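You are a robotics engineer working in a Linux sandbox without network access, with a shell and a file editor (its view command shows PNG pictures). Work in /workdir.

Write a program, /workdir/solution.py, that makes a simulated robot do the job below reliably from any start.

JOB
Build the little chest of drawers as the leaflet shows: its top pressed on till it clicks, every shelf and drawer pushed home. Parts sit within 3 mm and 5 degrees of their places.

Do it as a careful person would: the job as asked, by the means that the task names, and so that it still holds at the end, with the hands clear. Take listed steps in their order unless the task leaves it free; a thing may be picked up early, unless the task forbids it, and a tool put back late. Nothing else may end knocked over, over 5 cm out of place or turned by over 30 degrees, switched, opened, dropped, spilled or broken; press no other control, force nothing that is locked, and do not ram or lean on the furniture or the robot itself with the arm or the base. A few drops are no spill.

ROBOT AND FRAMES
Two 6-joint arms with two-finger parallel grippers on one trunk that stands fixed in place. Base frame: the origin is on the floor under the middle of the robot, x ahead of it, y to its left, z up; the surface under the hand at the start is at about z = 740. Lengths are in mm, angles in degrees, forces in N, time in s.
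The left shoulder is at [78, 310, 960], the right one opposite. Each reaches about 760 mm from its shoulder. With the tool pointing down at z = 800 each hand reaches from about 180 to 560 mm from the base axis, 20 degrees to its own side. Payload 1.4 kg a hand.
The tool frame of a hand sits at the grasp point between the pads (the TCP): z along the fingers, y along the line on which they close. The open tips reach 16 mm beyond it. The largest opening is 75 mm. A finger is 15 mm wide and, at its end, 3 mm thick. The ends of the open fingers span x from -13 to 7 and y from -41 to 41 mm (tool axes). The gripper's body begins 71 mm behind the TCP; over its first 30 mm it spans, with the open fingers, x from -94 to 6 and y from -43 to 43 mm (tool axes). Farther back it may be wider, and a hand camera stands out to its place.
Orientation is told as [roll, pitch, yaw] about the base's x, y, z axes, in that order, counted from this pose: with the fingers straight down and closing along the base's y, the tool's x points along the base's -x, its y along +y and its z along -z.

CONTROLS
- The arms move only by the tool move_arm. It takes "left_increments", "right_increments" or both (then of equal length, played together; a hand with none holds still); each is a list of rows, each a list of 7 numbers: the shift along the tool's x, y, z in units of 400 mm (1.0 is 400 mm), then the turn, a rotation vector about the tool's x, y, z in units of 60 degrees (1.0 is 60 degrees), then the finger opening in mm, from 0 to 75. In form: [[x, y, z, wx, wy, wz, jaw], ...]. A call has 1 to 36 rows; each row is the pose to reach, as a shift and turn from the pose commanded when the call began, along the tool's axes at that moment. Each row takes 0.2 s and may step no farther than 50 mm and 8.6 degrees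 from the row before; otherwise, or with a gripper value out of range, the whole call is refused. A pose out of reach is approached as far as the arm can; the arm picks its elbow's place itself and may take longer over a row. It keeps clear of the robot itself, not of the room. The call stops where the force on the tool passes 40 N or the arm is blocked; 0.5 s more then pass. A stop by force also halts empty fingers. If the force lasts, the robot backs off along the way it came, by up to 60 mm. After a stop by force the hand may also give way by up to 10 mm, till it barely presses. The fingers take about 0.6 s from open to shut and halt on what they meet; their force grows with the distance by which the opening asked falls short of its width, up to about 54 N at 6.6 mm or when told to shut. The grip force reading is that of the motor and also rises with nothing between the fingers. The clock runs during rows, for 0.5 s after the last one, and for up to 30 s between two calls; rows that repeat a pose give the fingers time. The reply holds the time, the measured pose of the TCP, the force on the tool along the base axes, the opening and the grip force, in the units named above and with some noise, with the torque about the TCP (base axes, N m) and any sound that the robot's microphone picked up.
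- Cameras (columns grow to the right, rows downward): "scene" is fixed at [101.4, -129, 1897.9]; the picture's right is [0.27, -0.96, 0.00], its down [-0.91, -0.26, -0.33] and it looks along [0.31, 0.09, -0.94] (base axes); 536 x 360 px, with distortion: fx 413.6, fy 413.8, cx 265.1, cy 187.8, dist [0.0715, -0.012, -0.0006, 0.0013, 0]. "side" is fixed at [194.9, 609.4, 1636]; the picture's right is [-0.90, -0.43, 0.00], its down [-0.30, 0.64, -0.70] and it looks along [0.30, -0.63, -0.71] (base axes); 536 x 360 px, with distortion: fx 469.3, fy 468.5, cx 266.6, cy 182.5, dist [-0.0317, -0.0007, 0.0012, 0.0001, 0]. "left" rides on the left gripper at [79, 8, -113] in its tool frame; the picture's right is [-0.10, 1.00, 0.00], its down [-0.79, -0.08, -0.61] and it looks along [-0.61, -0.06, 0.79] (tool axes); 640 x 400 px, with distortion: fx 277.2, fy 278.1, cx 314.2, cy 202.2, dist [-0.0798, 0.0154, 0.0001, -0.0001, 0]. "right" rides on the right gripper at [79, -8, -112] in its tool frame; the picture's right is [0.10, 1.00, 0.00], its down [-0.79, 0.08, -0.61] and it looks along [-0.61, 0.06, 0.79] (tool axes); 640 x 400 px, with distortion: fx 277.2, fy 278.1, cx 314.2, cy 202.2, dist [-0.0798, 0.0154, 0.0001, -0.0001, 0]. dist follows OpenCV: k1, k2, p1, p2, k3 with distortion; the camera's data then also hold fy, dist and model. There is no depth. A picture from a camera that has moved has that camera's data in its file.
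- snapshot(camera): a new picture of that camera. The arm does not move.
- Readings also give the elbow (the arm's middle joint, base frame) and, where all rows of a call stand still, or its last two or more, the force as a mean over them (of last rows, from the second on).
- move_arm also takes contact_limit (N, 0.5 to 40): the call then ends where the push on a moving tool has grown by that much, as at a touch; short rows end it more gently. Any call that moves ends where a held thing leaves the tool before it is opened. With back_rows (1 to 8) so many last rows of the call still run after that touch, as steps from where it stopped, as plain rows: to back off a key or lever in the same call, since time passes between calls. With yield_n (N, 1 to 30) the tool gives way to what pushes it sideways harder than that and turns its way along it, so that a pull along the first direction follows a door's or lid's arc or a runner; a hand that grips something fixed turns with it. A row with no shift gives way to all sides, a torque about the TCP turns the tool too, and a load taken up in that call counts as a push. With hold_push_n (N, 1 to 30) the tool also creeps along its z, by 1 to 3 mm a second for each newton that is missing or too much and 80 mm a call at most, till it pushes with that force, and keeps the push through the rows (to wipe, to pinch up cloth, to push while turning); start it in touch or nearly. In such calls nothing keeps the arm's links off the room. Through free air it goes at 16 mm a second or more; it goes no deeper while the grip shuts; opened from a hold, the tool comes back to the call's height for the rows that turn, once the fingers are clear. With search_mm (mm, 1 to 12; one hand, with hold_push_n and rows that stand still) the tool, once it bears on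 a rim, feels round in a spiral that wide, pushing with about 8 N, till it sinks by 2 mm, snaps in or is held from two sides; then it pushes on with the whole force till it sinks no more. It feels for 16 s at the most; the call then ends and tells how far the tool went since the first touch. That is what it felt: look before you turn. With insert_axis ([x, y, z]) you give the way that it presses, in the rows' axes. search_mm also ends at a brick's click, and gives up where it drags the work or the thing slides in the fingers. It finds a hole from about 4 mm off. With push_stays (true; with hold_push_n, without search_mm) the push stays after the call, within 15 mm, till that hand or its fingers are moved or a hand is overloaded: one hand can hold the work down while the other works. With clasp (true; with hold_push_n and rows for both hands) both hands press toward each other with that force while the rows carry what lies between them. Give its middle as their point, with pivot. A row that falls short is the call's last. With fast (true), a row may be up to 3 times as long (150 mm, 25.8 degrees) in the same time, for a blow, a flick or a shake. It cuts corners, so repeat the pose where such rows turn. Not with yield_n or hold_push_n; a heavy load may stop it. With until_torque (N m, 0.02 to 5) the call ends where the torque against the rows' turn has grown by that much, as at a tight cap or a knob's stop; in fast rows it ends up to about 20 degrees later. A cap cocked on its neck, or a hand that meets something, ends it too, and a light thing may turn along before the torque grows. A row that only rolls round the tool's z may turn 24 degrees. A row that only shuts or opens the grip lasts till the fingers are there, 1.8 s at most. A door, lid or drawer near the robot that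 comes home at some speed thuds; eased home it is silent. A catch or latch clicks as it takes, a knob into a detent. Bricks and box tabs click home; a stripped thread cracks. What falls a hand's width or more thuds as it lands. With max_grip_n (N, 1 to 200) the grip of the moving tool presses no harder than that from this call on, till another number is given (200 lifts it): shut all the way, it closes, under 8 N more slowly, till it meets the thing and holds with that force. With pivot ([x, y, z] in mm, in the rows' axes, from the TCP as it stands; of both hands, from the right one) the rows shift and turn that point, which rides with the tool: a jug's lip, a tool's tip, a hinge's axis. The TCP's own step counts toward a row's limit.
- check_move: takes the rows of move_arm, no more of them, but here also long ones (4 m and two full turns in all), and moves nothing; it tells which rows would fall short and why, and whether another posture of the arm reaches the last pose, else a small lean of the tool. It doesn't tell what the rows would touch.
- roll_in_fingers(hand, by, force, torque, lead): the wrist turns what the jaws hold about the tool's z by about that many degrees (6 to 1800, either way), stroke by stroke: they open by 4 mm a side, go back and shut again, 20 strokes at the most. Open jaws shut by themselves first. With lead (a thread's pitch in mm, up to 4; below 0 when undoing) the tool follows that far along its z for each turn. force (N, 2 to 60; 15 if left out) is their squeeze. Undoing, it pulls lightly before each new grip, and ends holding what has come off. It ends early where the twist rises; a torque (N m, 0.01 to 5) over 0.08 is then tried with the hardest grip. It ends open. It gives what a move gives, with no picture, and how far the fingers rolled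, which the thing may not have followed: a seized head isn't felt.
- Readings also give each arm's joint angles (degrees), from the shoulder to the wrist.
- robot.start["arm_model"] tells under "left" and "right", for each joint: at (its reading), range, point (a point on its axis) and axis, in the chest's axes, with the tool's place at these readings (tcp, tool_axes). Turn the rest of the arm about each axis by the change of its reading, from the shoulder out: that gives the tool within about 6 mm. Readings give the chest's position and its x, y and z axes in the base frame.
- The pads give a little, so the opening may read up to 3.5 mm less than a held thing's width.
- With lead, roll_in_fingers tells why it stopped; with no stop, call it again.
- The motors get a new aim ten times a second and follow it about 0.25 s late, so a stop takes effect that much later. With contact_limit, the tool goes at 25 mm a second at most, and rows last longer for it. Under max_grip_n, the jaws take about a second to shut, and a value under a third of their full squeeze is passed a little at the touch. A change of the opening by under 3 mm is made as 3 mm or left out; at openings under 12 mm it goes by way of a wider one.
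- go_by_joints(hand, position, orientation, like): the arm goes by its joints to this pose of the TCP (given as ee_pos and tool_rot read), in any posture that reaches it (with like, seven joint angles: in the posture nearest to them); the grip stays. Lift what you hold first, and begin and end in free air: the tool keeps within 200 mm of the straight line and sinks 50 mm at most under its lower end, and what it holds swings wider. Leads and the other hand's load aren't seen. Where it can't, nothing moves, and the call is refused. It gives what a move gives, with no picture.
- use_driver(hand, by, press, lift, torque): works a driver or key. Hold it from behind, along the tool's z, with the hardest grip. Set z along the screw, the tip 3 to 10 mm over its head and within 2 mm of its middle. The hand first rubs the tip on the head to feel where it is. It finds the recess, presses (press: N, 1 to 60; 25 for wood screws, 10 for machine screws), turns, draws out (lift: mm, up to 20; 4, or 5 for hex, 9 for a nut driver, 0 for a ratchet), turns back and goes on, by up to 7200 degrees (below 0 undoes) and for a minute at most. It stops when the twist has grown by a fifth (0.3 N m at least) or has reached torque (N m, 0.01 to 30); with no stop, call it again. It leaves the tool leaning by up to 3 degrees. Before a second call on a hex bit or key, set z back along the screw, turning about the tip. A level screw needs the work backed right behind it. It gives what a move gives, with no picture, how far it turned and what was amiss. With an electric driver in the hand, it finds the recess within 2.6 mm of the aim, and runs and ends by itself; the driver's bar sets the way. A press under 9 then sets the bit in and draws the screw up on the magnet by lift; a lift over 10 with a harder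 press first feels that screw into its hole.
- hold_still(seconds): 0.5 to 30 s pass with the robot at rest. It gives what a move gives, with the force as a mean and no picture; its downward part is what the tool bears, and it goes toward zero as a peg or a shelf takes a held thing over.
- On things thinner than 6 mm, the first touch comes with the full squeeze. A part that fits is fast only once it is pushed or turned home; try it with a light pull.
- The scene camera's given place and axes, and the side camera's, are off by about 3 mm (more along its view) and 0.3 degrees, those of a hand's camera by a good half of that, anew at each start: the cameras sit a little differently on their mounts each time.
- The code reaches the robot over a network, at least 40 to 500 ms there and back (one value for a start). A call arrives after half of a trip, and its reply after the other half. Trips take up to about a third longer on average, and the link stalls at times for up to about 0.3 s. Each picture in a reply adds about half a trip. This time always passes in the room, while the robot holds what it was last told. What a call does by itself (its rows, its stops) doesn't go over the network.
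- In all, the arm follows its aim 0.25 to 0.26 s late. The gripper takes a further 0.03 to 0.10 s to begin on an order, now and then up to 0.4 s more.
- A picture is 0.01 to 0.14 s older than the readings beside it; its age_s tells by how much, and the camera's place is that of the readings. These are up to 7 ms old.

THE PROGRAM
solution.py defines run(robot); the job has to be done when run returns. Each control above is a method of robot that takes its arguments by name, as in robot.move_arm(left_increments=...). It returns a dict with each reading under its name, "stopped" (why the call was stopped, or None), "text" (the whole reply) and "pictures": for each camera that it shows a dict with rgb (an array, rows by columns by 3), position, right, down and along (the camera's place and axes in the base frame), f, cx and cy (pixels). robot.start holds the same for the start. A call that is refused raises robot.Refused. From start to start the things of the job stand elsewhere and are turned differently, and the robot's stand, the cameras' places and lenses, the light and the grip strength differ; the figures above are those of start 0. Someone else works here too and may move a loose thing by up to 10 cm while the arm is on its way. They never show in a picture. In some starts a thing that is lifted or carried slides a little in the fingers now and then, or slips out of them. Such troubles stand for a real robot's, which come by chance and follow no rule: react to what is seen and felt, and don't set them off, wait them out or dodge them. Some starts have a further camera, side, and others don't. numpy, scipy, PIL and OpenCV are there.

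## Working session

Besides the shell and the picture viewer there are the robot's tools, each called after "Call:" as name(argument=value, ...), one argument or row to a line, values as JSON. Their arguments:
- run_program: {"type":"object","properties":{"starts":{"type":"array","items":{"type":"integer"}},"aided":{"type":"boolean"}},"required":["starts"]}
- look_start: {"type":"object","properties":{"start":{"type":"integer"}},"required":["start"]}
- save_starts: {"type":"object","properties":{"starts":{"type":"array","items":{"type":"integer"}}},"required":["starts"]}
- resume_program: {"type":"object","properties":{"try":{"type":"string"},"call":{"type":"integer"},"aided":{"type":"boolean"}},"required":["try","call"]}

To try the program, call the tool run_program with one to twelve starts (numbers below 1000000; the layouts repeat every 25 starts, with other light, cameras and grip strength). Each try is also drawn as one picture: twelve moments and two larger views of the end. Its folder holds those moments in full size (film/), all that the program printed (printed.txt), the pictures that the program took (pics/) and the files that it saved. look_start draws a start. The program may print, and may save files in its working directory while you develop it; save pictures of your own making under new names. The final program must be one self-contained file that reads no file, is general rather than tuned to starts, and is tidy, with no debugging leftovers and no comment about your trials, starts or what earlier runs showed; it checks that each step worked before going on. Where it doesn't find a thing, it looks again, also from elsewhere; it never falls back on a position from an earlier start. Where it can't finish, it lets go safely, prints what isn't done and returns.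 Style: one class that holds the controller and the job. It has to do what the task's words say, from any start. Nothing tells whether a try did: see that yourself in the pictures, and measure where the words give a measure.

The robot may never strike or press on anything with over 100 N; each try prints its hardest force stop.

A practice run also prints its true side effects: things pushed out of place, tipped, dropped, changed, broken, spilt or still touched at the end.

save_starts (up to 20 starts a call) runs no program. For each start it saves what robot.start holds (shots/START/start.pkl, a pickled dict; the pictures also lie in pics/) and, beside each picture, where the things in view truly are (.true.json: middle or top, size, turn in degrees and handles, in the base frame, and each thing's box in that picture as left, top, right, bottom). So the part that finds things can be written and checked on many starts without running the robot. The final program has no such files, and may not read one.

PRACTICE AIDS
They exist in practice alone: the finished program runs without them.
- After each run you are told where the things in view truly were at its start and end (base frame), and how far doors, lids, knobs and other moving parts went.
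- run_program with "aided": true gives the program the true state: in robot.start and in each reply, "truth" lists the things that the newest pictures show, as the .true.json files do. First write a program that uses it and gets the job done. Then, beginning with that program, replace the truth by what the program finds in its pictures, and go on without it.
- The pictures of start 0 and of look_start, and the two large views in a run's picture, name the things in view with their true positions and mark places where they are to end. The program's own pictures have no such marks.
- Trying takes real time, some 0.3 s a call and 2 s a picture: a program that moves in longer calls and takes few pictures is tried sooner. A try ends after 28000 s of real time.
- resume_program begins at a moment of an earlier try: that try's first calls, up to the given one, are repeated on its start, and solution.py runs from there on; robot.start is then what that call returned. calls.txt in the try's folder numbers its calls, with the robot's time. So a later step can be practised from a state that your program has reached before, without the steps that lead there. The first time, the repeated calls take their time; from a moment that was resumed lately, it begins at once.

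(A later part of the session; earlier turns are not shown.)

```bash
cd /workdir && cat s/b_pictures.py s/c_arms.py
```

```text
# ---------------------------------------------------------------- pictures

def camera_pose(picture):
    u, _, vt = np.linalg.svd(np.c_[picture["right"], picture["down"], picture["along"]])
    return pose(u @ vt, picture["position"])


def make_view(name, picture):
    rgb = np.asarray(picture["rgb"], np.float32) / 255
    grey = rgb.mean(2)
    return SimpleNamespace(
        name=name, rgb=rgb, size=np.array(rgb.shape[1::-1]), given=camera_pose(picture),
        channels=np.dstack([grey, .7 * (rgb[..., 0] - rgb[..., 2]), 1.5 * (rgb[..., 1] - grey)]),
        focal=np.array([picture["f"], picture.get("fy", picture["f"])]),
        centre=np.array([picture["cx"], picture["cy"]]), dist=np.array(picture.get("dist", np.zeros(5)), float))


def pixels(view, points):
    """Pixel positions of points in the camera's frame."""
    flat = points[..., :2] / np.maximum(points[..., 2:], 1)
    x, y = flat[..., :1], flat[..., 1:]
    r2 = np.minimum(x * x + y * y, 3)
    k1, k2, p1, p2, k3 = view.dist
    skewed = np.concatenate([2 * p1 * x * y + p2 * (r2 + 2 * x * x), p1 * (r2 + 2 * y * y) + 2 * p2 * x * y], -1)
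    return (flat * (1 + r2 * (k1 + r2 * (k2 + r2 * k3))) + skewed) * view.focal + view.centre


def in_picture(view, points):
    uv = pixels(view, points)
    ahead = (points[..., 2] > 20) & (np.linalg.norm(points[..., :2], axis=-1) < 1.7 * points[..., 2])
    return ahead & (uv > 3).all(-1) & (uv < view.size - 4).all(-1)


def from_above(camera, points, steepness=.3):
    """Whether the view of these points is steep enough to make out what lies there."""
    return unit(camera[:3, 3] - points)[..., 2] > steepness


def sample(image, uv):
    return cv2.remap(image, uv.astype(np.float32), None, cv2.INTER_LINEAR, borderMode=cv2.BORDER_REPLICATE)


def edge_profiles(view, ends, reach):
    """Contrast across stretches of edge, in half pixels up to reach on either side of them."""
    normal = unit(ends[:, 1] - ends[:, 0]) @ [[0, 1], [-1, 0]]
    offsets = np.arange(-2 * reach - 4, 2 * reach + 5) / 2
    spots = ends[:, :1] + np.linspace(0, 1, 5)[:, None] * (ends[:, 1:] - ends[:, :1])
    grid = spots[:, :, None] + offsets[:, None] * normal[:, None, None]
    values = sample(view.channels, grid.reshape(len(ends), -1, 2)).reshape(len(ends), 5, -1, 3).mean(1)
    slope = np.linalg.norm(gaussian_filter1d(values, 1.4, axis=1, order=1), axis=2) * 2
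    return (slope / (gaussian_filter1d(values[..., 0], 12, axis=1) + .15))[:, 4:-4]


def nearest_peaks(contrast, reach):
    """Offset and trust of the best edge near the middle of each profile."""
    inner = contrast[:, 1:-1]
    offsets = np.arange(inner.shape[1]) / 2 - reach + .5
    peaks = np.where((inner > contrast[:, :-2]) & (inner >= contrast[:, 2:]), inner, 0)
    best = (peaks * np.exp(-.5 * (offsets / (.6 * reach)) ** 2)).argmax(1)
    rows = np.arange(len(best))
    before, height, after = (contrast[rows, best + k] for k in range(3))
    fine = np.clip(.25 * (before - after) / np.minimum(before - 2 * height + after, -1e-6), -.5, .5)
    return offsets[best] + fine, peaks[rows, best] ** 2 / (height ** 2 + .05 ** 2)


def best_shift(contrast, effect, spread, blur, random):
    """Cross-entropy search for the shift whose effect lays most stretches on edges."""
    score = contrast / (contrast + .1)
    score = gaussian_filter1d(score, 2 * blur, axis=1) - gaussian_filter1d(score, 8 * blur + 4, axis=1)
    middle, rows = score.shape[1] // 2, np.arange(len(score))
    mean, covariance = np.zeros(effect.shape[1]), np.eye(effect.shape[1]) * spread ** 2
    for count in (1500, 500, 400, 300, 300, 200):
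        shifts = mean + random.standard_normal((count, len(mean))) @ root(covariance).T
        shifts[0] = mean
        index = np.clip((2 * shifts @ effect.T + middle + .5).astype(int), 0, 2 * middle)
        elite = shifts[np.argsort(.1 * (shifts ** 2).sum(1) - score[rows, index].sum(1))[:25]]
        mean, covariance = elite.mean(0), 1.2 * np.atleast_2d(np.cov(elite.T)) + .03 * covariance
    return mean


def colour_match(rgb, colour):
    """From -1 to 1: how well pixels show the named colour."""
    red, green, blue = np.moveaxis(rgb + .015, -1, 0)
    warm, yellow = (red - green) / (red + green), (green - blue) / (green + blue)
    margin = {"blue": -(warm + yellow) / 2 - .07, "yellow": np.minimum(yellow - .24, .3 - warm), "red": warm - .29,
              "brown": np.minimum(warm - .06, np.minimum(.33 - warm, .3 - yellow)),
              "wood": np.minimum((green - .42) / 2, np.minimum(.16 - warm, .26 - yellow))}[colour]
    return np.clip(margin / .05, -1, 1)


def outline_evidence(view, ends, size):
    """Above zero where the picture has edges all along an outline that is size pixels wide, else below."""
    shifts = np.array(list(product(np.linspace(-size / 12, size / 12, 5), repeat=2)))
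    contrast = edge_profiles(view, (ends + shifts[:, None, None]).reshape(-1, 2, 2), 1).max(1).reshape(len(shifts), -1)
    score = np.average(contrast / (contrast + .05), 1, np.linalg.norm(ends[:, 1] - ends[:, 0], axis=1)).max()
    return np.clip((score - np.clip(.76 - .009 * size, .5, .7)) / .1, -1, 1) * np.clip(size / 15, .5, 2)


def face_template(kind, yaw, step):
    """Edge directions and area of a part's upper face, as seen from above."""
    shape, height = SHAPES[kind], FACE_HEIGHT[kind]
    turn = at(yaw=yaw)
    half = (np.abs(apply(turn, shape.corners)).max(0)[:2] / step + 2).astype(int)
    template = np.zeros((*(2 * half + 1), 3), np.float32)
    for a, b in apply(turn, shape.edges[(np.abs(shape.edges[..., 2] - height) < .1).all(1)]):
        spots = np.linspace(a, b, int(np.linalg.norm(b - a) / step) + 2)[:, :2]
        across = 2 * np.arctan2(b[0] - a[0], a[1] - b[1])
        np.add.at(template, tuple((spots / step + half).round().astype(int).T), (np.cos(across), np.sin(across), 0))
    template /= np.linalg.norm(template, axis=2).sum()
    grid = np.stack(np.meshgrid(*[np.arange(-h, h + 1) * step for h in half], [0], indexing="ij"), -1)[:, :, 0]
    corners = shape.corners[shape.corners[:, 2] == height]
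    beyond = (np.abs(apply(inv(turn), grid)) - corners.max(0))[..., :2].max(-1)
    template[..., 2] = (beyond < 0) / (beyond < 0).sum() * .5
    return template, half


def edge_tensor(channels):
    """The doubled angle of the gradient at each pixel, as a vector that is near unit length on a clear edge."""
    smooth = cv2.GaussianBlur(channels, None, .8)
    first, second = np.gradient(smooth, axis=(0, 1)) / (cv2.blur(smooth[..., 0], (9, 9))[..., None] + .15)
    tensor = np.dstack([(first * first - second * second).sum(2), 2 * (first * second).sum(2)])
    return tensor / (np.linalg.norm(tensor, axis=2, keepdims=True) + .06 ** 2)


SIGHT_LINES = np.array([at(yaw=137.5 * k, pitch=np.arcsin((k + .5) / 200 - 1) / DEG)[:3, 0] for k in range(400)])


@cache
def aspects(kind):
    """What shows of a part along each sight line: 80 stretches of edge, 40 points of its faces, and their area."""
    shape, centre = SHAPES[kind], middle(kind)
    counts = (np.linalg.norm(shape.edges[:, 1] - shape.edges[:, 0], axis=1) / 3).astype(int) + 1
    spots = np.vstack([np.linspace(a, b, 2 * count + 1)[1::2] for (a, b), count in zip(shape.edges, counts)])
    ways = np.repeat((shape.edges[:, 1] - shape.edges[:, 0]) / counts[:, None], counts, 0)
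    screen, found = lattice((-120, 120, -120, 120), 5), []
    for line in SIGHT_LINES:
        eye = centre + 400 * line
        rays = screen @ np.linalg.svd(line[None])[2][1:] - 400 * line
        depth = first_hit(shape, eye, rays, 0)
        seen, hit = np.flatnonzero(first_hit(shape, eye, spots - eye, -.03) > .999), np.flatnonzero(depth < np.inf)
        edge, face = (index[np.linspace(0, len(index) - 1, count).astype(int)] for index, count in ((seen, 80), (hit, 40)))
        found.append((np.vstack([spots[edge], eye + depth[face, None] * rays[face]]) - centre,
                      ways[edge] * len(seen) / 80, 25 * len(hit)))
    return [np.array(column, np.float32) for column in zip(*found)]


def evidence(kind, frames, view, blur):
    """How well the unexplained edges and colours of a view bear out each of these poses of a part's middle."""
    tensor = cv2.GaussianBlur(view.clues[..., :2], None, blur) * max(blur / 1.3, 1)
    tensor /= np.maximum(np.linalg.norm(tensor, axis=2, keepdims=True), 1)
    local = (inv(view.camera) @ frames).astype(np.float32)
    turns, places = local[:, :3, :3].transpose(0, 2, 1), local[:, None, :3, 3]
    line = ((places @ local[:, :3, :3])[:, 0] @ SIGHT_LINES.T).argmin(1)
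    points, ways, areas = (column[line] for column in aspects(kind))
    points = points @ turns + places
    uv = pixels(view, points)
    values = sample(np.dstack([tensor, view.clues[..., 2:]]), uv)
    values *= (in_picture(view, points) & (points[..., 2] < values[..., 3] + 5))[..., None]
    right, down = np.moveaxis(pixels(view, points[:, :80] + ways @ turns) - uv[:, :80], -1, 0)
    length = np.hypot(right, down) + 1e-6
    edges = (values[:, :80, 0] * (right ** 2 - down ** 2) - 2 * values[:, :80, 1] * right * down) / length
    areas = areas * (view.focal[0] / np.linalg.norm(places[:, 0], axis=1)) ** 2
    return (edges - .3 * length * (values[:, :80, 3] > 0)).sum(1) + values[:, 80:, 2].mean(1) * areas / 30


# ---------------------------------------------------------------- kinematics

JOINTS = [0, 1, 3, 4, 5, 6]  # the readings that belong to real joints
BASE, OFFSET, SAG, LASH, SLACK, MOUNT = (slice(a, b) for a, b in
                                         ((0, 5), (5, 11), (11, 17), (17, 23), (23, 29), (29, 35)))
SLACK_SPREAD = np.array([.12, .08, .08, .1, .1, .1]) * DEG
ERROR_SPREAD = np.r_[7, 7, 4, np.array([1, 1, 1, 1.5, 1.5, 2, 2, 2, 0, .05, .1, .4, .8, 0, .2, .04, .04, .04, .1, .1]) * DEG,
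                     SLACK_SPREAD, 1.8, 1.8, 1.8, np.full(3, .2 * DEG)]
STIFFNESS = np.array([80, 80, 80, 10, 10, 10]) * 1000.  # N mm per radian
FRICTION = np.array([.28, .8, .75, .6, .5, .38]) * DEG  # how far each joint trails its command
TREMORS = FRICTION * list(product([1], *[(1, -1)] * 5))  # swings that free all joints


def forward(arm, joints):
    """Tool pose, and a point and the direction of each joint's axis. Takes stacks of joint angles too."""
    angles = (joints - arm.zero)[..., None, None]
    steps = np.eye(4) + np.sin(angles) * arm.screws + (1 - np.cos(angles)) * (arm.screws @ arm.screws)
    frames = [steps[..., 0, :, :]]
    for i in range(1, 6):
        frames.append(frames[-1] @ steps[..., i, :, :])
    lines = np.stack(frames, -3) @ arm.lines
    return frames[-1] @ arm.rest, lines[..., :3, 0], lines[..., :3, 1]


def inverse(arm, goals, seed, rounds=12):
    """Joint angles for a stack of tool poses, and by how many mm each is missed."""
    joints = np.array(np.broadcast_to(seed, (len(goals), 6)))
    for _ in range(rounds):
        tools, points, axes = forward(arm, joints)
        turn = rotvec(goals[:, :3, :3] @ tools[:, :3, :3].transpose(0, 2, 1))
        error = np.c_[goals[:, :3, 3] - tools[:, :3, 3], 200 * turn]
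        miss = np.linalg.norm(error, axis=1)
        if miss.max() < .01:
            break
        effect = np.concatenate([np.cross(axes, tools[:, None, :3, 3] - points), 200 * axes], -1)
        step = np.linalg.solve(effect @ effect.transpose(0, 2, 1) + 30 * np.eye(6), effect @ error[..., None])[..., 0]
        step *= np.minimum(1, .5 / (np.abs(step).max(1, keepdims=True) + 1e-9))
        joints = np.clip(joints + step, *arm.limits)
    return joints, miss


def load_middle(arm):
    return apply(arm.load.local, (arm.load.shape.low + arm.load.shape.high) / 2)


def gravity_torques(arm, joints):
    """Roughly the torque in N m that the arm's weight puts on each joint."""
    tool, points, axes = forward(arm, joints)
    weights = ((points[2], 8, 2), (points[3], 7, 3), (points[4], 4, 4), (apply(tool, (-44, 0, -110)), 9, 6))
    if arm.load:
        weights += ((apply(tool, load_middle(arm)), WEIGHTS[arm.load.kind], 6),)
    return sum((np.cross(place - points, (0, 0, -newtons / 1000)) * axes).sum(1) * (np.arange(6) < carriers)
               for place, newtons, carriers in weights)


def bend(arm, joints, force, point):
    """By how much the soft joints must be led ahead for a point of the tool to exert a force."""
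    tool, points, axes = forward(arm, joints)
    return np.cross(axes, apply(tool, point) - points) @ force / STIFFNESS


def base_error(arm):
    shoulder = pose(place=arm.lines[0, :3, 0])
    return shoulder @ twisted(np.r_[arm.errors[BASE], 0]) @ inv(shoulder)


def joint_errors(arm, joints):
    errors = arm.errors
    return errors[OFFSET] + errors[SAG] * gravity_torques(arm, joints) + errors[LASH] * arm.backlash + errors[SLACK]


def body_gap(arm, joints):
    """For each row of joint angles, how far the hand, its camera and the wrist stay off the robot's stand and shoulder."""
    tools, points, _ = forward(arm, joints)
    eye, rim = tools[:, :3, :3] @ EYE + tools[:, :3, 3], HAND_RIM @ tools[:, :3, :3].transpose(0, 2, 1) + tools[:, None, :3, 3]
    gaps = [(places - STAND.high)[..., ::2].max(-1).min(1) - radius
            for places, radius in ((eye[:, None], 25), (rim, 8), (points[:, 3:5], 50))]
    return np.min([*gaps, np.maximum(np.linalg.norm(eye[:, :2] - arm.lines[0, :2, 0], axis=1) - 105, eye[:, 2] - 1060)], 0)


def read_pose(reply, hand):
    roll, pitch, yaw = reply[hand + "_tool_rot"]
    return tool_at(*reply[hand + "_ee_pos"], yaw, -pitch, roll)


class ChestBuilder:
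    """The controller and the job."""

    def __init__(self, robot):
        self.robot = robot
        self.random = np.random.default_rng(0)
        self.covariance = np.zeros((0, 0))
        self.heard, self.mishaps = "", 0
        self.left, self.right = self.arms = [self.make_arm(hand) for hand in HANDS]
        self.scene = SimpleNamespace(parent=None, local=camera_pose(robot.start["pictures"]["scene"]),
                                     block=self.add_state([3, 3, 5, *[.3 * DEG] * 3]))
        self.things = []
        self.board = self.add_thing("board", "brown")
        self.plinth, self.top = self.add_thing("plinth"), self.add_thing("top")
        self.uprights = [self.add_thing(kind) for kind in UPRIGHTS]
        self.back = self.add_thing("back", None)
        self.shelves = [self.add_thing("shelf") for _ in range(4)]
        self.drawers = [self.add_thing("drawer", colour) for colour in ("blue", "yellow", "red") for _ in range(2)]

    # ------------------------------------------------------------ arms

    def make_arm(self, hand):
        start = self.robot.start
        model = start["arm_model"][hand]
        chest = np.array(start["chest position"]).round()
        points, axes = np.array(model["point"])[JOINTS] + chest, unit(np.array(model["axis"])[JOINTS])
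        screws = np.zeros((6, 4, 4))
        screws[:, :3, :3], screws[:, :3, 3] = [skew(axis) for axis in axes], np.cross(points, axes)
        u, _, vt = np.linalg.svd(np.array(model["tool_axes"]).T)
        zero, tool = np.array(model["at"])[JOINTS] * DEG, read_pose(start, hand)
        return SimpleNamespace(
            hand=hand, side=1 if hand == "left" else -1, zero=zero, screws=screws,
            lines=np.stack([np.c_[points, np.ones(6)], np.c_[axes, np.zeros(6)]], -1),
            rest=pose(u @ vt, model["tcp"] + chest), limits=np.array(model["range"])[JOINTS].T * DEG,
            mount=inv(tool) @ camera_pose(start["pictures"][hand]), joints=zero.copy(), command=zero.copy(),
            commanded=tool, in_step=False, lead=np.zeros(6), bias=np.zeros(6), backlash=np.zeros(6), tremor=TREMORS[12],
            errors=np.zeros(len(ERROR_SPREAD)), block=self.add_state(ERROR_SPREAD),
            haven=None, focus=np.zeros(3), jaw=75., gap=start[hand + "_finger_gap"],
            load=None, grip=None, opening=75., width=0.)

    def tool(self, arm, joints=None):
        """The true pose of the tool, as well as it is known."""
        joints = arm.joints if joints is None else joints
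        return base_error(arm) @ forward(arm, joints + joint_errors(arm, joints))[0]

    def solve(self, arm, goals):
        """The joint readings at which the tool truly takes these poses, and the misses."""
        goals = inv(base_error(arm)) @ np.array(goals)
        outward = goals[:, :2, 3] - arm.lines[0, :2, 0]
        seeds = np.tile(np.array([0, 10, 100, 40, 90, 0]) * DEG, (len(goals), 1))
        seeds[:, 0] = -np.arctan2(outward[:, 1], outward[:, 0])
        joints, miss = inverse(arm, goals, seeds, 25)
        return joints - joint_errors(arm, joints[len(joints) // 2]), miss

    def reach_margin(self, arm, goals):
        """Degrees by which each pose stays off the joints' limits, a straight elbow, the robot's body and the parts."""
        joints, miss = self.solve(arm, goals)
        margins = np.minimum(joints - arm.limits[0], arm.limits[1] - joints) / DEG
        margins[:, 2] = np.minimum(margins[:, 2], (joints[:, 2] / DEG - 26) / 2)
        gaps = np.minimum(body_gap(arm, joints), self.wrist_gap(arm, joints))
        return np.where(miss < 1, np.minimum(margins.min(1), gaps / 2), -10 - miss)

    def sense(self, arm, reading, rough_joints):
        """Takes in a tool pose as read. The more the arm has moved, the less is known of its slack."""
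        joints = inverse(arm, reading[None], rough_joints)[0][0]
        step = joints - arm.joints
        arm.joints, arm.backlash = joints, np.clip(arm.backlash + step / (.18 * DEG), -1, 1)
        travel = np.abs(step).max() / DEG
        keep = np.exp(-travel / 25)
        slack = np.arange(arm.block.start, arm.block.stop)[SLACK]
        arm.errors[SLACK] *= keep
        self.covariance[slack] *= keep
        self.covariance[:, slack] *= keep
        self.covariance[slack, slack] += (1 - keep ** 2 + .08 * np.clip(travel - .1, 0, 1)) * SLACK_SPREAD ** 2

    def take(self, arm, reply):
        self.sense(arm, read_pose(reply, arm.hand), np.array(reply[arm.hand + "_joint angles"])[JOINTS] * DEG)
        for each in self.arms:
            each.gap = reply[each.hand + "_finger_gap"]

    def send(self, arm, commands):
        """Plays joint commands as rows of tool poses."""
        poses, last = [], arm.commanded
        for goal in forward(arm, np.array(commands))[0]:
            distance, angle = apart(last, goal)
            count = int(max(distance / 46, angle / 7.5)) + 1
            poses += [between(last, goal, k / count) for k in range(1, count + 1)]
            last = goal
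        for first in range(0, len(poses), 36):
            steps = [inv(arm.commanded) @ goal for goal in poses[first:first + 36]]
            rows = [np.r_[s[:3, 3] / 400, rotvec(s[:3, :3]) / DEG / 60, arm.jaw].tolist() for s in steps]
            reply = self.robot.move_arm(**{arm.hand + "_increments": rows})
            arm.commanded = poses[first:first + 36][-1]
            self.take(arm, reply)
            self.heard += "".join(line for line in reply["text"].splitlines() if line.startswith("heard"))
            short = "out of reach" in reply["text"]
            halted = reply["stopped"] or (short and apart(arm.commanded, read_pose(reply, arm.hand))[0] > 15)
            for reset in self.arms if reply["stopped"] else [arm] * short:
                reset.command, reset.commanded, reset.in_step = reset.joints.copy(), forward(reset, reset.joints)[0], False
            for each in self.arms:
                gone = each.gap < 1.2 or (each is arm and "left the tool" in str(reply["stopped"]))
                if each.load and (gone or abs(each.gap - each.width) > 2.5):
                    self.lose(each)
            if halted:
                raise RuntimeError(f"the {arm.hand} arm was stopped")
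            if short:
                return
        arm.command = np.array(commands[-1])

    def lose(self, arm):
        """A thing has left its grip. It may have fallen, or be caught in the fingers in some other way."""
        thing, slid = arm.load, arm.gap > 1.2 and abs(arm.gap - arm.width) < 1.5
        if slid and thing.kind not in FACE_HEIGHT:
            raise RuntimeError(f"the {thing.kind} has slid in the fingers")
        arm.width = arm.gap
        thing.known, thing.fallen = False, True
        if arm.gap < 1.2:
            arm.load = None
            self.put(thing, None, self.place(thing), 0, 0)
        raise RuntimeError(f"the {thing.kind} slipped")

    def get_in_step(self, arm):
        """Rows are relative, so after a stop the commanded pose is set anew, once the hand is in free air."""
        if arm.in_step or self.clearance(self.moving_points(arm), self.tool(arm)[None])[0] < 20:
            return
        goal = forward(arm, arm.joints)[0]
        angles = Rotation.from_matrix(goal[:3, :3] @ np.diag([-1, 1, -1])).as_euler("xyz", degrees=True)
        command = arm.joints.copy()
        try:
            reply = self.robot.go_by_joints(hand=arm.hand, position=goal[:3, 3].tolist(), orientation=angles.tolist(),
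                                            like=np.insert(command / DEG, 2, 0).tolist())
        except self.robot.Refused:
            return
        arm.command, arm.commanded, arm.in_step, arm.bias = command, goal, not reply["stopped"], np.zeros(6)
        self.take(arm, reply)

    def follow(self, arm, path, tremor=None, push=None):
        """Leads the joints along a path, ahead of what friction and the load hold back.

        A tremor (a size for each row) keeps the joints from sticking. A push (a force for each row)
        is exerted at the point that the hand works with.
        """
        last, commands = arm.joints, []
        for row, joints in enumerate(path):
            if tremor is None:
                arm.lead = np.clip(arm.lead + 8 * (joints - last), -FRICTION, FRICTION)
            else:
                arm.lead = arm.tremor * tremor[row] * (-1) ** (len(path) - row)
            commands.append(joints + arm.bias + arm.lead)
            if arm.load:
                commands[-1] += bend(arm, joints, (0, 0, WEIGHTS[arm.load.kind]), load_middle(arm))
            if push is not None:
                commands[-1] += bend(arm, joints, push[row], arm.focus)
            last = joints
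        self.send(arm, commands)
        if tremor is not None and max(tremor) > 0:
            arm.backlash = np.zeros(6)

    def work_with(self, arm, point, way=np.zeros(3)):
        """Sets the point of the tool that works, and picks the tremor that moves it least, or mainly along a way."""
        tool, points, axes = forward(arm, arm.joints)
        swings = TREMORS @ np.cross(axes, apply(tool, point) - points)
        arm.focus, arm.tremor = point, TREMORS[np.linalg.norm(swings - .7 * np.outer(swings @ way, way), axis=1).argmin()]

    def joint_path(self, arm, tools):
        joints, miss = inverse(arm, inv(base_error(arm)) @ np.array(tools), arm.joints, 25)
        if miss[-1] > 8:
            raise RuntimeError(f"a pose is out of the {arm.hand} arm's reach")
        return [q - joint_errors(arm, q) for q in joints]

    def move(self, arm, *goals, step=35):
        """Moves the tool in straight lines through true poses, easing in and out."""
        corners = [self.tool(arm), *goals]
        lengths = [max(distance / step, angle / 6) + 1e-6 for distance, angle in map(apart, corners, corners[1:])]
        tools = []
        for start, end, length in zip(corners, goals, lengths):
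            tools += [between(start, end, share) for share in eased(int(1.25 * length) + 1)]
        self.follow(arm, self.joint_path(arm, tools + tools[-1:]))

    def settle(self, arm, goal, within, tries):
        """In free air, goes to a pose with a fading tremor till the working point is within so many mm of its aim."""
        for _ in range(tries):
            start = self.tool(arm)
            count = int(max(apart(start, goal)) / 8) + 1
            path = self.joint_path(arm, [between(start, goal, min(k / count, 1)) for k in range(1, count + 11)])
            self.follow(arm, path, np.r_[np.full(count, 1.5), np.linspace(2.1, .7, 9), 0])
            tool = self.tool(arm)
            if apart(tool, goal)[0] > 18:
                raise RuntimeError(f"something holds the {arm.hand} arm up")
            arm.bias = np.clip(arm.bias + .6 * (path[-1] - arm.joints), -1.2 * DEG, 1.2 * DEG)
            if np.hypot(np.linalg.norm(apply(tool, arm.focus) - apply(goal, arm.focus)), apart(tool, goal)[1]) < within:
                break

    def set_jaw(self, arm, jaw, rows=4):
        arm.jaw = float(jaw)
        self.send(arm, [arm.command] * rows)
```

```bash
cd /workdir && cat x.py | head -60; cat tmp/tro.sh; cat lg.sh; tmp/tro.sh 035_start2182 60 170 | grep -v "SLID\|FORCE" | head -60
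```

```text
def script(b):
    rng = np.random.default_rng(int(time.time()) + 1000 * ticket())
    class Chance:
        def __contains__(s, name): return rng.random() < {'back': 0, 'right': .1, 'divid': .1, 'left': .1, 'top': .25}.get(name, .2)
        def remove(s, name): pass
    Dev.drops = Chance(); b.wide = 14
    b.random = rng
    b.build()
#!/bin/bash
for d in /workdir/runs/$1_start*; do echo "== ${d##*_start} $(grep -c PUSHED $d/log.txt) pushed, $(grep TRIAL $d/log.txt | awk '{n[$3]++; k[$3]+=$5} END{for(x in n) printf "%s %d/%d ",x,k[x],n[x]}')"; grep -E "DROP|HUNT|TROUBLE|Traceback|Error|thud|pop|SLID|leant|FORCE" $d/log.txt | sed -E 's/TROUBLE (slide a |stand the |slide the |press the |lay the )?//' | cut -c1-${3:-100} | awk '{k=$0; sub(/^\[[0-9]+\] /,"",k); if(k!=p) printf "%s%s",(NR>1?"\n":""),$0; else printf " +"; p=k} END{if(NR)print ""}' | head -${2:-20}; done
#!/bin/bash
# lg.sh run from to [width]: log lines of calls from..to, shortened
awk -v a=$2 -v b=$3 '{ if (match($0,/^\[[0-9]+\]/)) n=substr($0,2,RLENGTH-2)+0; if (n>=a && n<=b) print }' runs/$1*/log.txt | sed -E 's/ (board|shelf[0-3]|[byr][01]):[0-9]+\/[0-9]+//g; s/ lost: / /; s/ cam moved//' | sed '/CHECKPOINT end/,$d' | cut -c1-${4:-150}
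== *  pushed, grep: /workdir/runs/035_start2182_start*/log.txt: No such file or directory
grep: /workdir/runs/035_start2182_start*/log.txt: No such file or directory
grep: /workdir/runs/035_start2182_start*/log.txt: No such file or directory
```

```bash
cd /workdir && tmp/tro.sh 035 60 130 | grep -v "SLID\|FORCE" | sed -n '/== 2182/,/== 2184/p;/== 2191/,$p'; cat tmp/kn.py; grep -n "blue" runs/035_start2182/printed.txt | head
```

```text
== 2182 10 pushed, Dr 2/2 B 1/1 S 4/4 T 1/1 Dy 2/2 U 3/4 Db 2/3 
[43] DROP top [492.3, 113.8, 801.6] [-0.0, -0.0, 1.0]
[45] top aside the top slipped
[54] HUNT top 4 [448.2, 238.5, 976.3] -126.35 up [-8.9, 4.1, -1.9] 6s
[64] HUNT top 4 [491.8, 114.0, 770.4] 92.24 up [-0.0, -0.0, 10.0] 5s
[342] DROP shelf1 [447.5, 266.4, 800.1] [0.0, -0.0, 1.0]
[344] wood shelf in the shelf slipped
[353] HUNT shelf1 4 [447.8, 265.4, 773.4] -177.30 up [0.0, -0.0, -10.0] 5s
[581] DROP b1 [357.5, -213.9, 835.6] [-0.1, -0.2, 1.0]
[583] blue drawer in the drawer slipped
[597] HUNT b1 6 [344.4, -106.2, 775.4] 141.98 up [0.1, -10.0, 0.2] 8s
[675] DROP y0 [276.1, -406.3, 901.2] [-0.2, 0.3, 0.9]
[677] yellow drawer in the drawer slipped
[684] HUNT y0 3 [263.0, -406.6, 767.0] -16.41 up [-0.1, -0.3, 10.0] 4s
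[694] DROP y0 [295.1, -114.9, 901.0] [0.0, 0.0, 1.0]
[695] TEXT ['heard: thud']
[696] yellow drawer in the drawer slipped
[705] HUNT y0 4 [294.5, -115.5, 768.2] -19.14 up [0.0, 0.1, 10.0] 5s
[779] DROP y1 [290.1, -189.0, 779.7] [0.0, 0.0, 1.0]
[781] yellow drawer in the drawer slipped
[795] HUNT y1 6 [290.0, -187.9, 767.2] 151.57 up [-0.0, 0.0, 10.0] 9s
[807] DROP y1 [293.5, -80.1, 821.0] [0.1, -0.2, 1.0]
[809] yellow drawer in the drawer slipped
[818] HUNT y1 4 [292.8, -82.2, 767.0] -144.76 up [0.0, 0.0, 10.0] 5s
[905] DROP r0 [367.4, 56.8, 858.1] [0.1, 0.0, 1.0]
[906] TEXT ['heard: thud']
[907] red drawer in the drawer slipped
[916] HUNT r0 4 [363.9, 26.0, 772.4] -34.68 up [0.0, 2.5, 9.7] 5s
== 2184 10 pushed, Dr 2/2 B 1/1 S 4/4 T 1/1 Dy 2/2 U 3/3 Db 2/2 
== 2191 8 pushed, B 1/1 S 4/5 T 1/1 Dy 2/2 U 3/3 Db 2/2 
[628] DROP y1 [422.6, 1.4, 819.6] [0.1, -0.0, 1.0]
[630] yellow drawer in the drawer slipped
[639] HUNT y1 4 [430.0, 1.6, 774.7] -42.79 up [-0.9, -0.8, 9.9] 6s
[692] DROP r0 [364.5, -299.5, 833.5] [0.1, 0.1, 1.0]
[694] red drawer in the drawer slipped
[703] HUNT r0 4 [364.5, -298.6, 768.4] -168.06 up [0.0, -0.0, 10.0] 6s
[731] DROP r0 [396.4, -40.4, 872.8] [0.1, 0.0, 1.0]
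[732] TEXT ['heard: thud, thud']
[733] red drawer in the drawer slipped
[742] HUNT r0 4 [210.3, 86.3, 809.9] -64.93 up [-9.5, -2.9, 1.6] 5s
[752] HUNT r0 4 [97.0, -39.6, 787.5] -153.83 up [-4.7, 8.2, -3.4] 5s
[755] red drawer in the left arm was stopped + + +
import sys; sys.path.insert(0,'/workdir')
from view import *
import core
run=sys.argv[1]; a,z,k=int(sys.argv[2]),int(sys.argv[3]),int(sys.argv[4]); R=states(run)
orig=core.outline_evidence
for s in R:
    if a<=s['call']<=z and s['cam']!='scene':
        b,v,_=load(run,s['call'],R=R); d=b.drawers[k]; L=[]
        def spy(view,ends,size):
            r=orig(view,ends,size); L.append((len(ends),round(size),round(float(r),2))); return r
        core.outline_evidence=spy
        k0=pickle.loads(s['before'])['drawers'][k].knob; k1=d.knob
        if d.known: b.find_knob(v,d)
        print(s['call'],s['cam'],d.shown,'%.2f'%d.support,'knob %.1f -> %.1f'%(k0,k1),'head %.0f'%heading(b.place(d)),L)
```

```bash
cd /workdir && cat dev.py
```

```text
import pickle, time, traceback, copy
RESUME = None


class Spy:
    def __init__(s, robot):
        s.r = robot; s.start = robot.start; s.Refused = robot.Refused; s.calls = 0; s.last = robot.start; s.truth = robot.start.get('truth'); s.wait = 0
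    def __getattr__(s, name):
        def call(**k):
            t = time.time(); s.calls += 1
            r = getattr(s.r, name)(**k); s.wait += time.time() - t
            if name == 'snapshot':
                s.truth = r.get('truth'); s.meta = {a: b for a, b in r['pictures'][k['camera']].items() if a != 'rgb'}
            else: s.last = r
            return r
        return call


def nm(b, t):
    return t.kind[:5].strip() + (t.colour[0] + str(b.drawers.index(t) % 2) if t.kind == 'drawer' else str([x is t for x in b.shelves].index(True)) if t.kind == 'shelf' else '') if t.kind != 'drawer' else t.colour[0] + str([x is t for x in b.drawers].index(True) % 2)


class Dev(ChestBuilder):
    def __init__(s, robot):
        s.out = open('log.txt', 'w'); s.states = open('states.pkl', 'wb'); s.t0 = time.time()
        s.moves = open('moves.pkl', 'wb')
        if RESUME:
            s.robot = Spy(robot); s.unpack(open(RESUME, 'rb').read()); s.robot.calls = int(RESUME.split('_')[-1][:-4])
        else: super().__init__(Spy(robot))
    def say(s, *a):
        print('[%d]' % s.robot.calls, *[np.round(x, 1).tolist() if isinstance(x, np.ndarray) else '%.2f' % x if isinstance(x, float) else x for x in a], file=s.out, flush=True)
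    def state(s): return {k: v for k, v in s.__dict__.items() if k not in ('robot', 'out', 'states', 'moves')}
    def pack(s):
        d = s.state()
        for t in s.things: t.shape = None
        raw = pickle.dumps(d)
        for t in s.things: t.shape = SHAPES[t.kind]
        return raw
    def unpack(s, raw):
        s.__dict__.update(pickle.loads(raw))
        pass
        for t in s.things: t.shape = SHAPES[t.kind]
    def snapshot(s, name):
        view = super().snapshot(name); s.before = None; raw = s.pack(); s.before = raw
        return view
    def dump(s, view):
        before, s.before = s.before, None
        pickle.dump(dict(call=s.robot.calls, cam=view.name, meta=s.robot.meta, before=before, after=s.pack(), truth=s.robot.truth), s.states); s.states.flush()
    def look(s, arm, *a, **k):
        c0 = s.camera(arm.hand)[0]; t = time.process_time()
        view = super().look(arm, *a, **k); s.dump(view)
        s.say('look', arm.hand[0], '' if view.trusted else 'UNTRUSTED', 'cam moved %.1f %.2f' % apart(c0, s.camera(arm.hand)[0]), ' '.join('%s:%d/%.0f' % (nm(s, x), x.shown, 100 * x.support) for x in s.things if x.shown), 'lost:' + ','.join(nm(s, x) for x in s.things if not x.known), '%.1fs' % (time.process_time() - t))
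        return view
    def find_board(s):
        try: super().find_board()
        finally:
            s.dump(SimpleNamespace(name='scene')); s.say('board', s.board.local[:2, 3], heading(s.board.local), 'lost:' + ','.join(nm(s, x) for x in s.things if not x.known))
    def search(s, view, thing, *a, **k):
        r = super().search(view, thing, *a, **k); s.say('search', nm(s, thing), r, s.place(thing)[:3, 3], heading(s.place(thing))); return r
    def send(s, arm, commands):
        try: super().send(arm, commands)
        finally: s.sent(arm, commands)
    def sent(s, arm, commands):
        L = s.robot.last
        pickle.dump(dict(call=s.robot.calls, hand=arm.hand, cmd=np.array(commands[-1]), q=arm.joints, f=L[arm.hand + '_ft_force'], t=L[arm.hand + '_ft_torque'], gap=arm.gap, grip=L[arm.hand + '_grip_force'], text=L['text']), s.moves); s.moves.flush()
        if L['stopped']: s.say('STOPPED', arm.hand, L['stopped'])
        odd = [l for l in L['text'].split('\n') if not l.startswith(('clock', 'left_', 'right_', 'chest ', 'stops so far', 'left joints', 'right joints'))]
        if odd: s.say('TEXT', odd)
        if np.linalg.norm(L[arm.hand + '_ft_force']) > 20: s.say('FORCE', np.array(L[arm.hand + '_ft_force']))
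    def settle(s, arm, goal, *a, **k):
        n = s.robot.calls; r = super().settle(arm, goal, *a, **k); T = s.tool(arm)
        s.say('settle', arm.hand[0], s.robot.calls - n, 'err', T[:3, 3] - goal[:3, 3], rotvec(T[:3, :3] @ goal[:3, :3].T) / DEG); return r
    def set_jaw(s, arm, jaw, *a, **k):
        super().set_jaw(arm, jaw, *a, **k); s.say('jaw', arm.hand[0], jaw, arm.gap, s.robot.last[arm.hand + '_grip_force'])
    def grasp(s, arm, thing, grip):
        s.say('grip', arm.hand[0], nm(s, thing), 'w', grip.width, grip.worth, grip.tool[:3, 3], grip.tool[:3, 2], 'at', s.place(thing)[:3, 3], heading(s.place(thing)), 'up', s.place(thing)[2, :3])
        super().grasp(arm, thing, grip)
    def slid_pose(s, thing, view):
        t = time.process_time(); r = super().slid_pose(thing, view); s.say('SLID?', nm(s, thing), '%.1f %.1f' % apart(r, s.place(thing)), '%.0fs' % (time.process_time() - t)); return r
    def lift(s, arm, thing, grip):
        super().lift(arm, thing, grip)
        name = nm(s, thing); drops = getattr(s, 'drops', [])
        s.pending = None
        if name in drops: drops.remove(name); s.pending = thing
    def follow(s, arm, path, *a, **k):
        if getattr(s, 'pending', None) is not None and arm.load is s.pending:
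            s.pending = None; n = int(s.random.integers(1, min(len(path), 15) + 1))
            super().follow(arm, path[:n]); load, arm.load = arm.load, None
            s.say('DROP', nm(s, load), s.place(load)[:3, 3], s.place(load)[2, :3])
            s.set_jaw(arm, min(arm.width + getattr(s, "wide", 12), 75), 4); arm.load = load; s.set_jaw(arm, 0, 6)
            raise RuntimeError('not dropped')
        super().follow(arm, path, *a, **k)
    def set_down(s, arm, frame):
        s.say('SETDOWN', arm.hand[0], nm(s, arm.load), (inv(s.board.local) @ frame)[:3, 3], heading(frame), frame[2, :3]); super().set_down(arm, frame)
    def hand_over(s, giver):
        t = time.process_time(); s.say('HANDOVER', giver.hand[0], nm(s, giver.load)); super().hand_over(giver); s.say('handed %.0fs' % (time.process_time() - t))
    def fallen_pose(s, thing, views, centre):
        t = time.process_time()
        pickle.dump(dict(state=s.pack(), thing=[x is thing for x in s.things].index(True), centre=centre, truth=s.robot.truth,
                         views=[SimpleNamespace(**{k: v for k, v in w.__dict__.items() if k != 'channels'} | dict(rgb=(w.rgb * 255).astype(np.uint8), clues=w.clues.astype(np.float16))) for w in views]), open('hunt_%d.pkl' % s.robot.calls, 'wb'))
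        r = super().fallen_pose(thing, views, centre)
        s.say('HUNT', nm(s, thing), len(views), apply(r, middle(thing.kind)), heading(r), 'up', r[2, :3] * 10, '%.0fs' % (time.process_time() - t)); return r
    def offset(s, thing, seat, point=(0, 0, 0)):
        r = super().offset(thing, seat, point); s.say('  offset', nm(s, thing), r if r.size < 7 else np.abs(r).max(0)); return r
    def attempt(s, name, step, *a):
        def logged(*a):
            try: step(*a)
            except RuntimeError as e: s.say('TROUBLE', name, e); raise
        s.say('STEP', name)
        import io, contextlib
        with contextlib.redirect_stdout(io.StringIO()): r = super().attempt(name, logged, *a)
        s.stepno = getattr(s, 'stepno', 0) + 1; s.checkpoint('s%d' % s.stepno); return r
    def steps(s):
        if not RESUME: return super().steps()
        if s.stepno > 8:
            class Fixed(list):
                def sort(self, **k): pass
            order = s.shelves if getattr(s, 'sorted', 0) else sorted(s.shelves, key=lambda t: (t.parent is not s.plinth, round(t.local[2, 3] / 45) * (t.parent is s.plinth), t.local[1, 3]))
            keep, s.shelves = s.shelves, Fixed(order); out = [x for x in super().steps()][s.stepno:]; s.shelves = order; return out
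        import itertools
        return itertools.islice(super().steps(), s.stepno, None)
    def push_home(s, thing, seat):
        n = s.robot.calls; c = s.plinth.local
        try: super().push_home(thing, seat)
        finally: s.say('PUSHED', nm(s, thing), s.robot.calls - n, (inv(s.plinth.local @ seat) @ s.place(thing))[:3, 3], 'chest moved %.1f %.1f' % apart(c, s.plinth.local))
    def touched_depth(s, arm, thing, seat):
        r = super().touched_depth(arm, thing, seat); s.say('  touch %.1f' % r, (inv(s.plinth.local @ seat) @ s.tool(arm) @ inv(pusher(thing.kind, seat)))[:3, 3], 'seen %.1f' % (inv(seat) @ thing.local)[0, 3]); return r
    def look_both(s, arm, thing):
        r = super().look_both(arm, thing); s.say('  support', nm(s, thing), float(r)); return r
    def route(s, arm, goal, points):
        t = time.process_time(); r = super().route(arm, goal, points); s.say('route', arm.hand[0], len(r), goal[:3, 3], '%.1fs' % (time.process_time() - t)); return r
    def try_entry(s, arm, seat, plan, scatter):
        t = arm.load; n = s.robot.calls; ok = super().try_entry(arm, seat, plan, scatter)
        rot = rotvec((inv(s.place(s.plinth) @ seat) @ s.place(t))[:3, :3]) / DEG
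        s.say('TRIAL', {'drawer': 'D' + str(t.colour)[0], 'top': 'T', 'back': 'B', 'shelf': 'S'}.get(t.kind, 'U'), 0, int(ok), s.robot.calls - n, np.zeros(3), ChestBuilder.offset(s, t, seat @ plan.goal, plan.tips[0]), rot)
        return ok
    def feed_on(s, arm, seat, plan):
        ok = super().feed_on(arm, seat, plan); s.say('FEDON', nm(s, arm.load), bool(ok), ChestBuilder.offset(s, arm.load, seat, plan.tips[0])); return ok
    def checkpoint(s, name):
        s.before = None; open('ck_%s_%d.pkl' % (name, s.robot.calls), 'wb').write(s.pack()); s.say('CHECKPOINT', name, 'real %.0f wait %.0f cpu %.0f' % (time.time() - s.t0, s.robot.wait, time.process_time()))
    def report(s):
        for arm in s.arms: e = arm.errors; s.say(arm.hand, 'base', e[:3], e[3:5] / DEG, 'off', e[OFFSET] / DEG, 'lash', e[LASH] / DEG * 10, 'mount', e[MOUNT][:3], 'bias', arm.bias / DEG)
        for t in s.things: s.say(nm(s, t), t.known, s.place(t)[:3, 3], heading(s.place(t)), 'knob', float(t.knob))


def run(robot):
    b = Dev(robot)
    try: script(b)
    except Exception:
        b.say(traceback.format_exc()); print(traceback.format_exc().splitlines()[-1])
    b.checkpoint('end'); b.report()


def ticket():
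    import os
    for n in range(100):
        try: os.mkdir('/workdir/tmp/tickets/%d' % n); return n
        except FileExistsError: pass
        except Exception: return int(time.time() * 1000) % 6
```

```bash
cd /workdir && ./lg.sh 035_start2182 576 672 170 | grep -v "offset\|settle\|  touch\|route\|support" | head -90
```

```text
[577] look r  1.9 0.18 0.1s
[579] jaw r 0 3.50 52.60
[580] SETDOWN r b1 [-80.0, 165.0, 9.0] -44.95 [-0.0, -0.0, 1.0]
[581] DROP b1 [357.5, -213.9, 835.6] [-0.1, -0.2, 1.0]
[582] jaw r 17.50 17.60 0.10
[583] TROUBLE slide a blue drawer in the drawer slipped
[588] look l  0.9 0.21 plint:18/61 top:130/52 right:29/63 divid:3/85 lost:b1 0.1s
[588] search b1 False [359.2, -213.0, 837.3] -144.04
[590] look l  0.1 0.19 plint:61/50 top:86/70 right:36/74 divid:38/63 left:36/73 lost:b1 0.1s
[590] search b1 False [359.2, -213.0, 837.3] -144.04
[593] look r  0.6 0.14 plint:63/59 top:141/57 right:40/51 divid:30/50 left:27/48 lost:b1 0.2s
[593] search b1 False [359.2, -213.0, 837.3] -144.04
[595] look r  0.5 0.25 plint:32/58 top:3/56 right:10/76 lost:b1 0.1s
[595] search b1 False [359.2, -213.0, 837.3] -144.04
[597] look r  0.9 0.11 plint:32/45 top:7/60 right:12/38 lost:b1 0.1s
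[597] search b1 False [359.2, -213.0, 837.3] -144.04
[597] HUNT b1 6 [344.4, -106.2, 775.4] 141.98 up [0.1, -10.0, 0.2] 8s
[599] look r  0.3 0.13 plint:31/65 right:27/33 divid:14/45 left:10/61 0.9s
[599] grip r b1 w 38 0.40 [1.0, -25.7, 19.0] [-0.5, 0.9, -0.0] at [356.8, -90.3, 774.9] 142.40 up [0.0, -1.0, -0.0]
[601] look r  0.5 0.18 plint:51/75 top:55/46 right:21/32 0.4s
[603] look r  1.5 0.25 plint:64/74 top:25/27 right:17/46 0.3s
[605] jaw r 0 36.70 53.20
[606] HANDOVER r b1
[610] look l  1.1 0.18 plint:2/98 top:165/63 right:41/50 divid:39/69 left:19/89 0.1s
[610] grip l b1 w 52 1 [-47.0, 0.0, 28.0] [0.7, 0.0, -0.7] at [294.3, -18.9, 864.6] -43.14 up [-0.0, -0.3, 0.9]
[612] SLID? b1 1.1 0.9 1s
[612] look l  0.8 0.15 plint:39/57 top:42/73 right:28/69 divid:12/64 left:21/79 1.2s
[614] look l  0.8 0.11 plint:37/66 top:38/73 right:29/69 divid:10/67 left:21/80 0.3s
[616] jaw l 0 51.90 52.80
[617] jaw r 70 69.40 0.10
[619] look r  1.0 0.26 plint:5/72 top:13/73 right:19/42 divid:21/45 left:16/53 0.5s
[619] handed 4s
[622] look l  0.6 0.03 plint:5/56 right:5/18 divid:24/58 0.4s
[624] look r  0.9 0.21 plint:49/72 top:70/51 right:64/50 divid:20/54 left:13/69 0.4s
[626] look l  0.9 0.09 plint:7/67 right:2/2 divid:24/50 left:7/89 0.3s
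[627] look r  0.4 0.05 plint:45/73 top:70/51 right:64/48 divid:20/51 left:13/70 0.1s
[630] SLID? b1 8.6 7.7 1s
[630] look l  0.7 0.13 plint:10/84 right:2/95 divid:19/56 left:11/74 1.3s
[631] SLID? b1 14.3 10.1 1s
[631] look r  1.5 0.14 plint:41/74 top:68/53 right:65/47 divid:21/24 left:13/47 1.3s
[631] TRIAL Db 0 0 7 [0.0, 0.0, 0.0] [-17.0, 1.6, -2.2] [0.9, 0.4, 1.3]
[634] look l  0.2 0.06 plint:5/57 divid:19/46 left:2/96 0.4s
[635] look r  0.4 0.07 plint:46/75 top:68/52 right:65/48 divid:21/48 left:13/75 0.4s
[637] look l  0.5 0.14 plint:5/81 divid:18/62 left:7/84 0.3s
[638] look r  0.2 0.04 plint:46/80 top:69/52 right:65/47 divid:21/51 left:13/67 0.3s
[641] SLID? b1 12.8 10.6 1s
[641] look l  0.5 0.15 plint:14/85 right:6/76 divid:13/33 left:11/66 1.3s
[642] look r  0.5 0.08 plint:39/73 top:69/52 right:65/50 divid:21/32 left:6/63 0.4s
[642] TRIAL Db 0 1 10 [0.0, 0.0, 0.0] [1.5, 0.9, 0.3] [0.3, -0.5, -0.0]
[644] look l  0.9 0.10 plint:20/80 right:14/73 divid:11/36 left:10/48 0.1s
[645] look r  0.1 0.03 plint:41/74 top:69/54 right:65/49 divid:21/30 left:6/80 0.1s
[645] FEDON b1 True [-70.9, 1.0, -0.0]
[647] jaw l 72 71.80 0.00
[649] look l  0.6 0.07 plint:13/79 divid:23/52 left:20/79 0.1s
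[650] look r  0.2 0.03 plint:39/74 top:69/52 right:65/47 divid:21/38 left:6/63 0.1s
[652] look l  0.6 0.14 plint:21/49 top:2/78 right:19/81 divid:11/59 left:3/91 back:1/87 0.1s
[656] look r  0.5 0.06 plint:40/75 top:69/54 right:65/46 divid:21/40 left:6/48 0.2s
[658] look r  0.1 0.01 plint:43/74 top:69/54 right:65/49 divid:21/40 left:6/53 0.2s
[660] look r  0.3 0.01 plint:44/74 top:69/55 right:65/48 divid:21/39 left:6/55 0.2s
[662] look r  0.1 0.01 plint:41/76 top:69/55 right:65/49 divid:21/40 left:7/74 0.1s
[664] look l  0.8 0.10 plint:41/57 top:1/2 right:25/69 divid:8/70 left:6/87 0.1s
[665] look r  0.0 0.00 plint:45/77 top:68/55 right:65/48 divid:20/45 left:11/55 0.1s
[665] PUSHED b1 15 [2.3, -0.2, -0.0] chest moved 0.7 0.3
[665] CHECKPOINT s14 real 1080 wait 880 cpu 131
[665] STEP slide a yellow drawer in
[665] grip r y0 w 52 1 [0.0, 0.0, 31.0] [0.2, 0.0, -1.0] at [497.0, -462.2, 747.3] -52.34 up [0.0, 0.0, 1.0]
[668] look r  1.1 0.06 0.1s
[670] look r  0.7 0.12 0.1s
```

```bash
cd /workdir && ./lg.sh 035_start2191 700 800 170 | grep -v "offset\|settle\|  touch\|support" | head -70; tail -12 runs/035_start2191/printed.txt | cut -c1-200
```

```text
[701] look r  1.0 0.28 plint:28/60 right:17/56 lost:r0 0.1s
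[701] search r0 False [364.2, -298.5, 834.8] -164.82
[701] route r 2 [279.9, -327.6, 931.5] 0.2s
[703] look r  0.9 0.17 plint:24/76 right:8/80 lost:r0 0.1s
[703] search r0 False [364.2, -298.5, 834.8] -164.82
[703] HUNT r0 4 [364.5, -298.6, 768.4] -168.06 up [0.0, -0.0, 10.0] 6s
[703] route r 2 [349.0, -304.3, 854.4] 0.2s
[705] look r  0.5 0.09 plint:27/67 right:6/80 0.1s
[705] grip r r0 w 52 1 [0.0, 0.0, 31.0] [-0.2, 0.0, -1.0] at [364.7, -298.8, 748.8] -167.92 up [0.0, -0.0, 1.0]
[705] route r 2 [364.8, -298.8, 839.8] 0.2s
[707] look r  0.2 0.18 plint:24/74 right:3/85 0.1s
[709] look r  0.8 0.16 plint:20/63 0.1s
[711] jaw r 0 51.60 59.30
[712] SETDOWN r r0 [-80.0, 165.0, 9.0] -45.27 [0.0, -0.0, 1.0]
[712] route r 5 [379.7, 21.6, 814.0] 1.4s
[714] look r  0.7 0.13 0.1s
[719] jaw r 72 72.40 0.10
[721] look r  0.6 0.15 0.1s
[721] grip l r0 w 52 1 [-47.0, 0.0, 28.0] [0.7, 0.0, -0.7] at [380.3, 21.9, 756.5] -45.63 up [-0.0, -0.0, 1.0]
[721] route r 3 [170.0, -460.0, 1010.0] 0.6s
[723] route l 2 [347.6, 55.5, 844.7] 0.2s
[725] look l  0.8 0.18 plint:14/82 top:22/73 right:28/81 divid:26/61 left:31/72 back:6/76 0.1s
[727] look l  0.5 0.11 plint:5/88 right:21/87 divid:23/61 left:23/77 back:1/14 0.1s
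[729] jaw l 0 51.60 58.70
[730] route l 2 [366.0, 0.2, 895.1] 0.4s
[731] DROP r0 [396.4, -40.4, 872.8] [0.1, 0.0, 1.0]
[732] TEXT ['heard: thud, thud']
[732] jaw l 65.60 65.60 0.10
[733] TROUBLE slide a red drawer in the drawer slipped
[734] route l 2 [170.0, 460.0, 1010.0] 0.2s
[736] route l 3 [303.4, -89.5, 911.0] 0.5s
[738] look l  2.0 0.21 plint:42/79 top:34/70 right:23/79 divid:25/71 left:26/75 lost:r0 0.1s
[738] search r0 False [396.3, -42.7, 876.2] -56.35
[738] route l 4 [372.8, 30.7, 911.0] 0.3s
[740] look l  0.6 0.17 plint:30/81 top:34/65 right:32/59 divid:4/66 left:27/74 lost:r0 0.1s
[740] search r0 False [396.3, -42.7, 876.2] -56.35
[740] route l 4 [300.4, -55.5, 911.0] 0.4s
[742] look l  0.7 0.07 plint:38/72 top:54/66 right:15/77 divid:35/66 left:29/73 lost:r0 0.1s
[742] search r0 False [396.3, -42.7, 876.2] -56.35
[742] HUNT r0 4 [210.3, 86.3, 809.9] -64.93 up [-9.5, -2.9, 1.6] 5s
[742] route l 2 [165.8, 102.5, 935.2] 0.2s
[744] search r0 False [191.6, 87.2, 806.9] -64.93
[744] look l  0.4 0.13 plint:10/73 divid:17/68 left:12/60 lost:r0 1.3s
[744] route l 3 [170.0, 460.0, 1010.0] 0.3s
[746] route l 3 [305.5, -46.8, 911.0] 0.7s
[748] look l  2.0 0.22 plint:52/75 top:94/58 right:60/75 divid:31/66 left:2/54 lost:r0 0.1s
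[748] search r0 False [396.3, -42.7, 876.2] -56.35
[748] route l 3 [375.5, 58.3, 931.5] 0.2s
[750] look l  0.5 0.17 plint:29/65 top:5/95 right:23/64 divid:19/70 left:5/84 lost:r0 0.1s
[750] search r0 False [396.3, -42.7, 876.2] -56.35
[750] route l 3 [298.3, 35.8, 911.0] 0.2s
[752] look l  0.6 0.09 plint:29/70 top:36/64 right:3/86 divid:27/62 left:29/70 lost:r0 0.1s
[752] search r0 False [396.3, -42.7, 876.2] -56.35
[752] HUNT r0 4 [97.0, -39.6, 787.5] -153.83 up [-4.7, 8.2, -3.4] 5s
[752] route l 2 [52.5, -23.4, 912.8] 0.2s
[753] TEXT ["left hand out of reach, approached as far as the arm can: row 8 (row 8: the arm would meet the robot's body; short by 16.0 mm and 0.0 degrees)"]
[754] route l 2 [52.5, -23.4, 912.8] 0.2s
[755] TEXT ["left hand out of reach, approached as far as the arm can: row 1 (row 1: the arm would meet the robot's body; short by 17.0 mm and 1.0 degrees)"]
[755] TROUBLE slide a red drawer in the left arm was stopped
[756] route l 2 [52.5, -23.4, 912.8] 0.2s
[757] TEXT ["left hand out of reach, approached as far as the arm can: row 1 (row 1: the arm would meet the robot's body; short by 16.0 mm and 1.0 degrees)"]
[757] TROUBLE slide a red drawer in the left arm was stopped
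[758] route l 2 [52.5, -23.4, 912.8] 0.2s
[759] TEXT ["left hand out of reach, approached as far as the arm can: row 1 (row 1: the arm would meet the robot's body; short by 15.0 mm and 1.0 degrees)"]
[759] TROUBLE slide a red drawer in the left arm was stopped
[760] route l 2 [52.5, -23.4, 912.8] 0.2s
[761] TEXT ["left hand out of reach, approached as far as the arm can: row 1 (row 1: the arm would meet the robot's body; short by 17.0 mm and 1.0 degrees)"]
[761] TROUBLE slide a red drawer in the left arm was stopped
[762] CHECKPOINT s17 real 1177 wait 981 cpu 123
[762] route l 2 [170.0, 460.0, 1010.0] 0.2s
Not done: slide a red drawer in, and all that follows.
```

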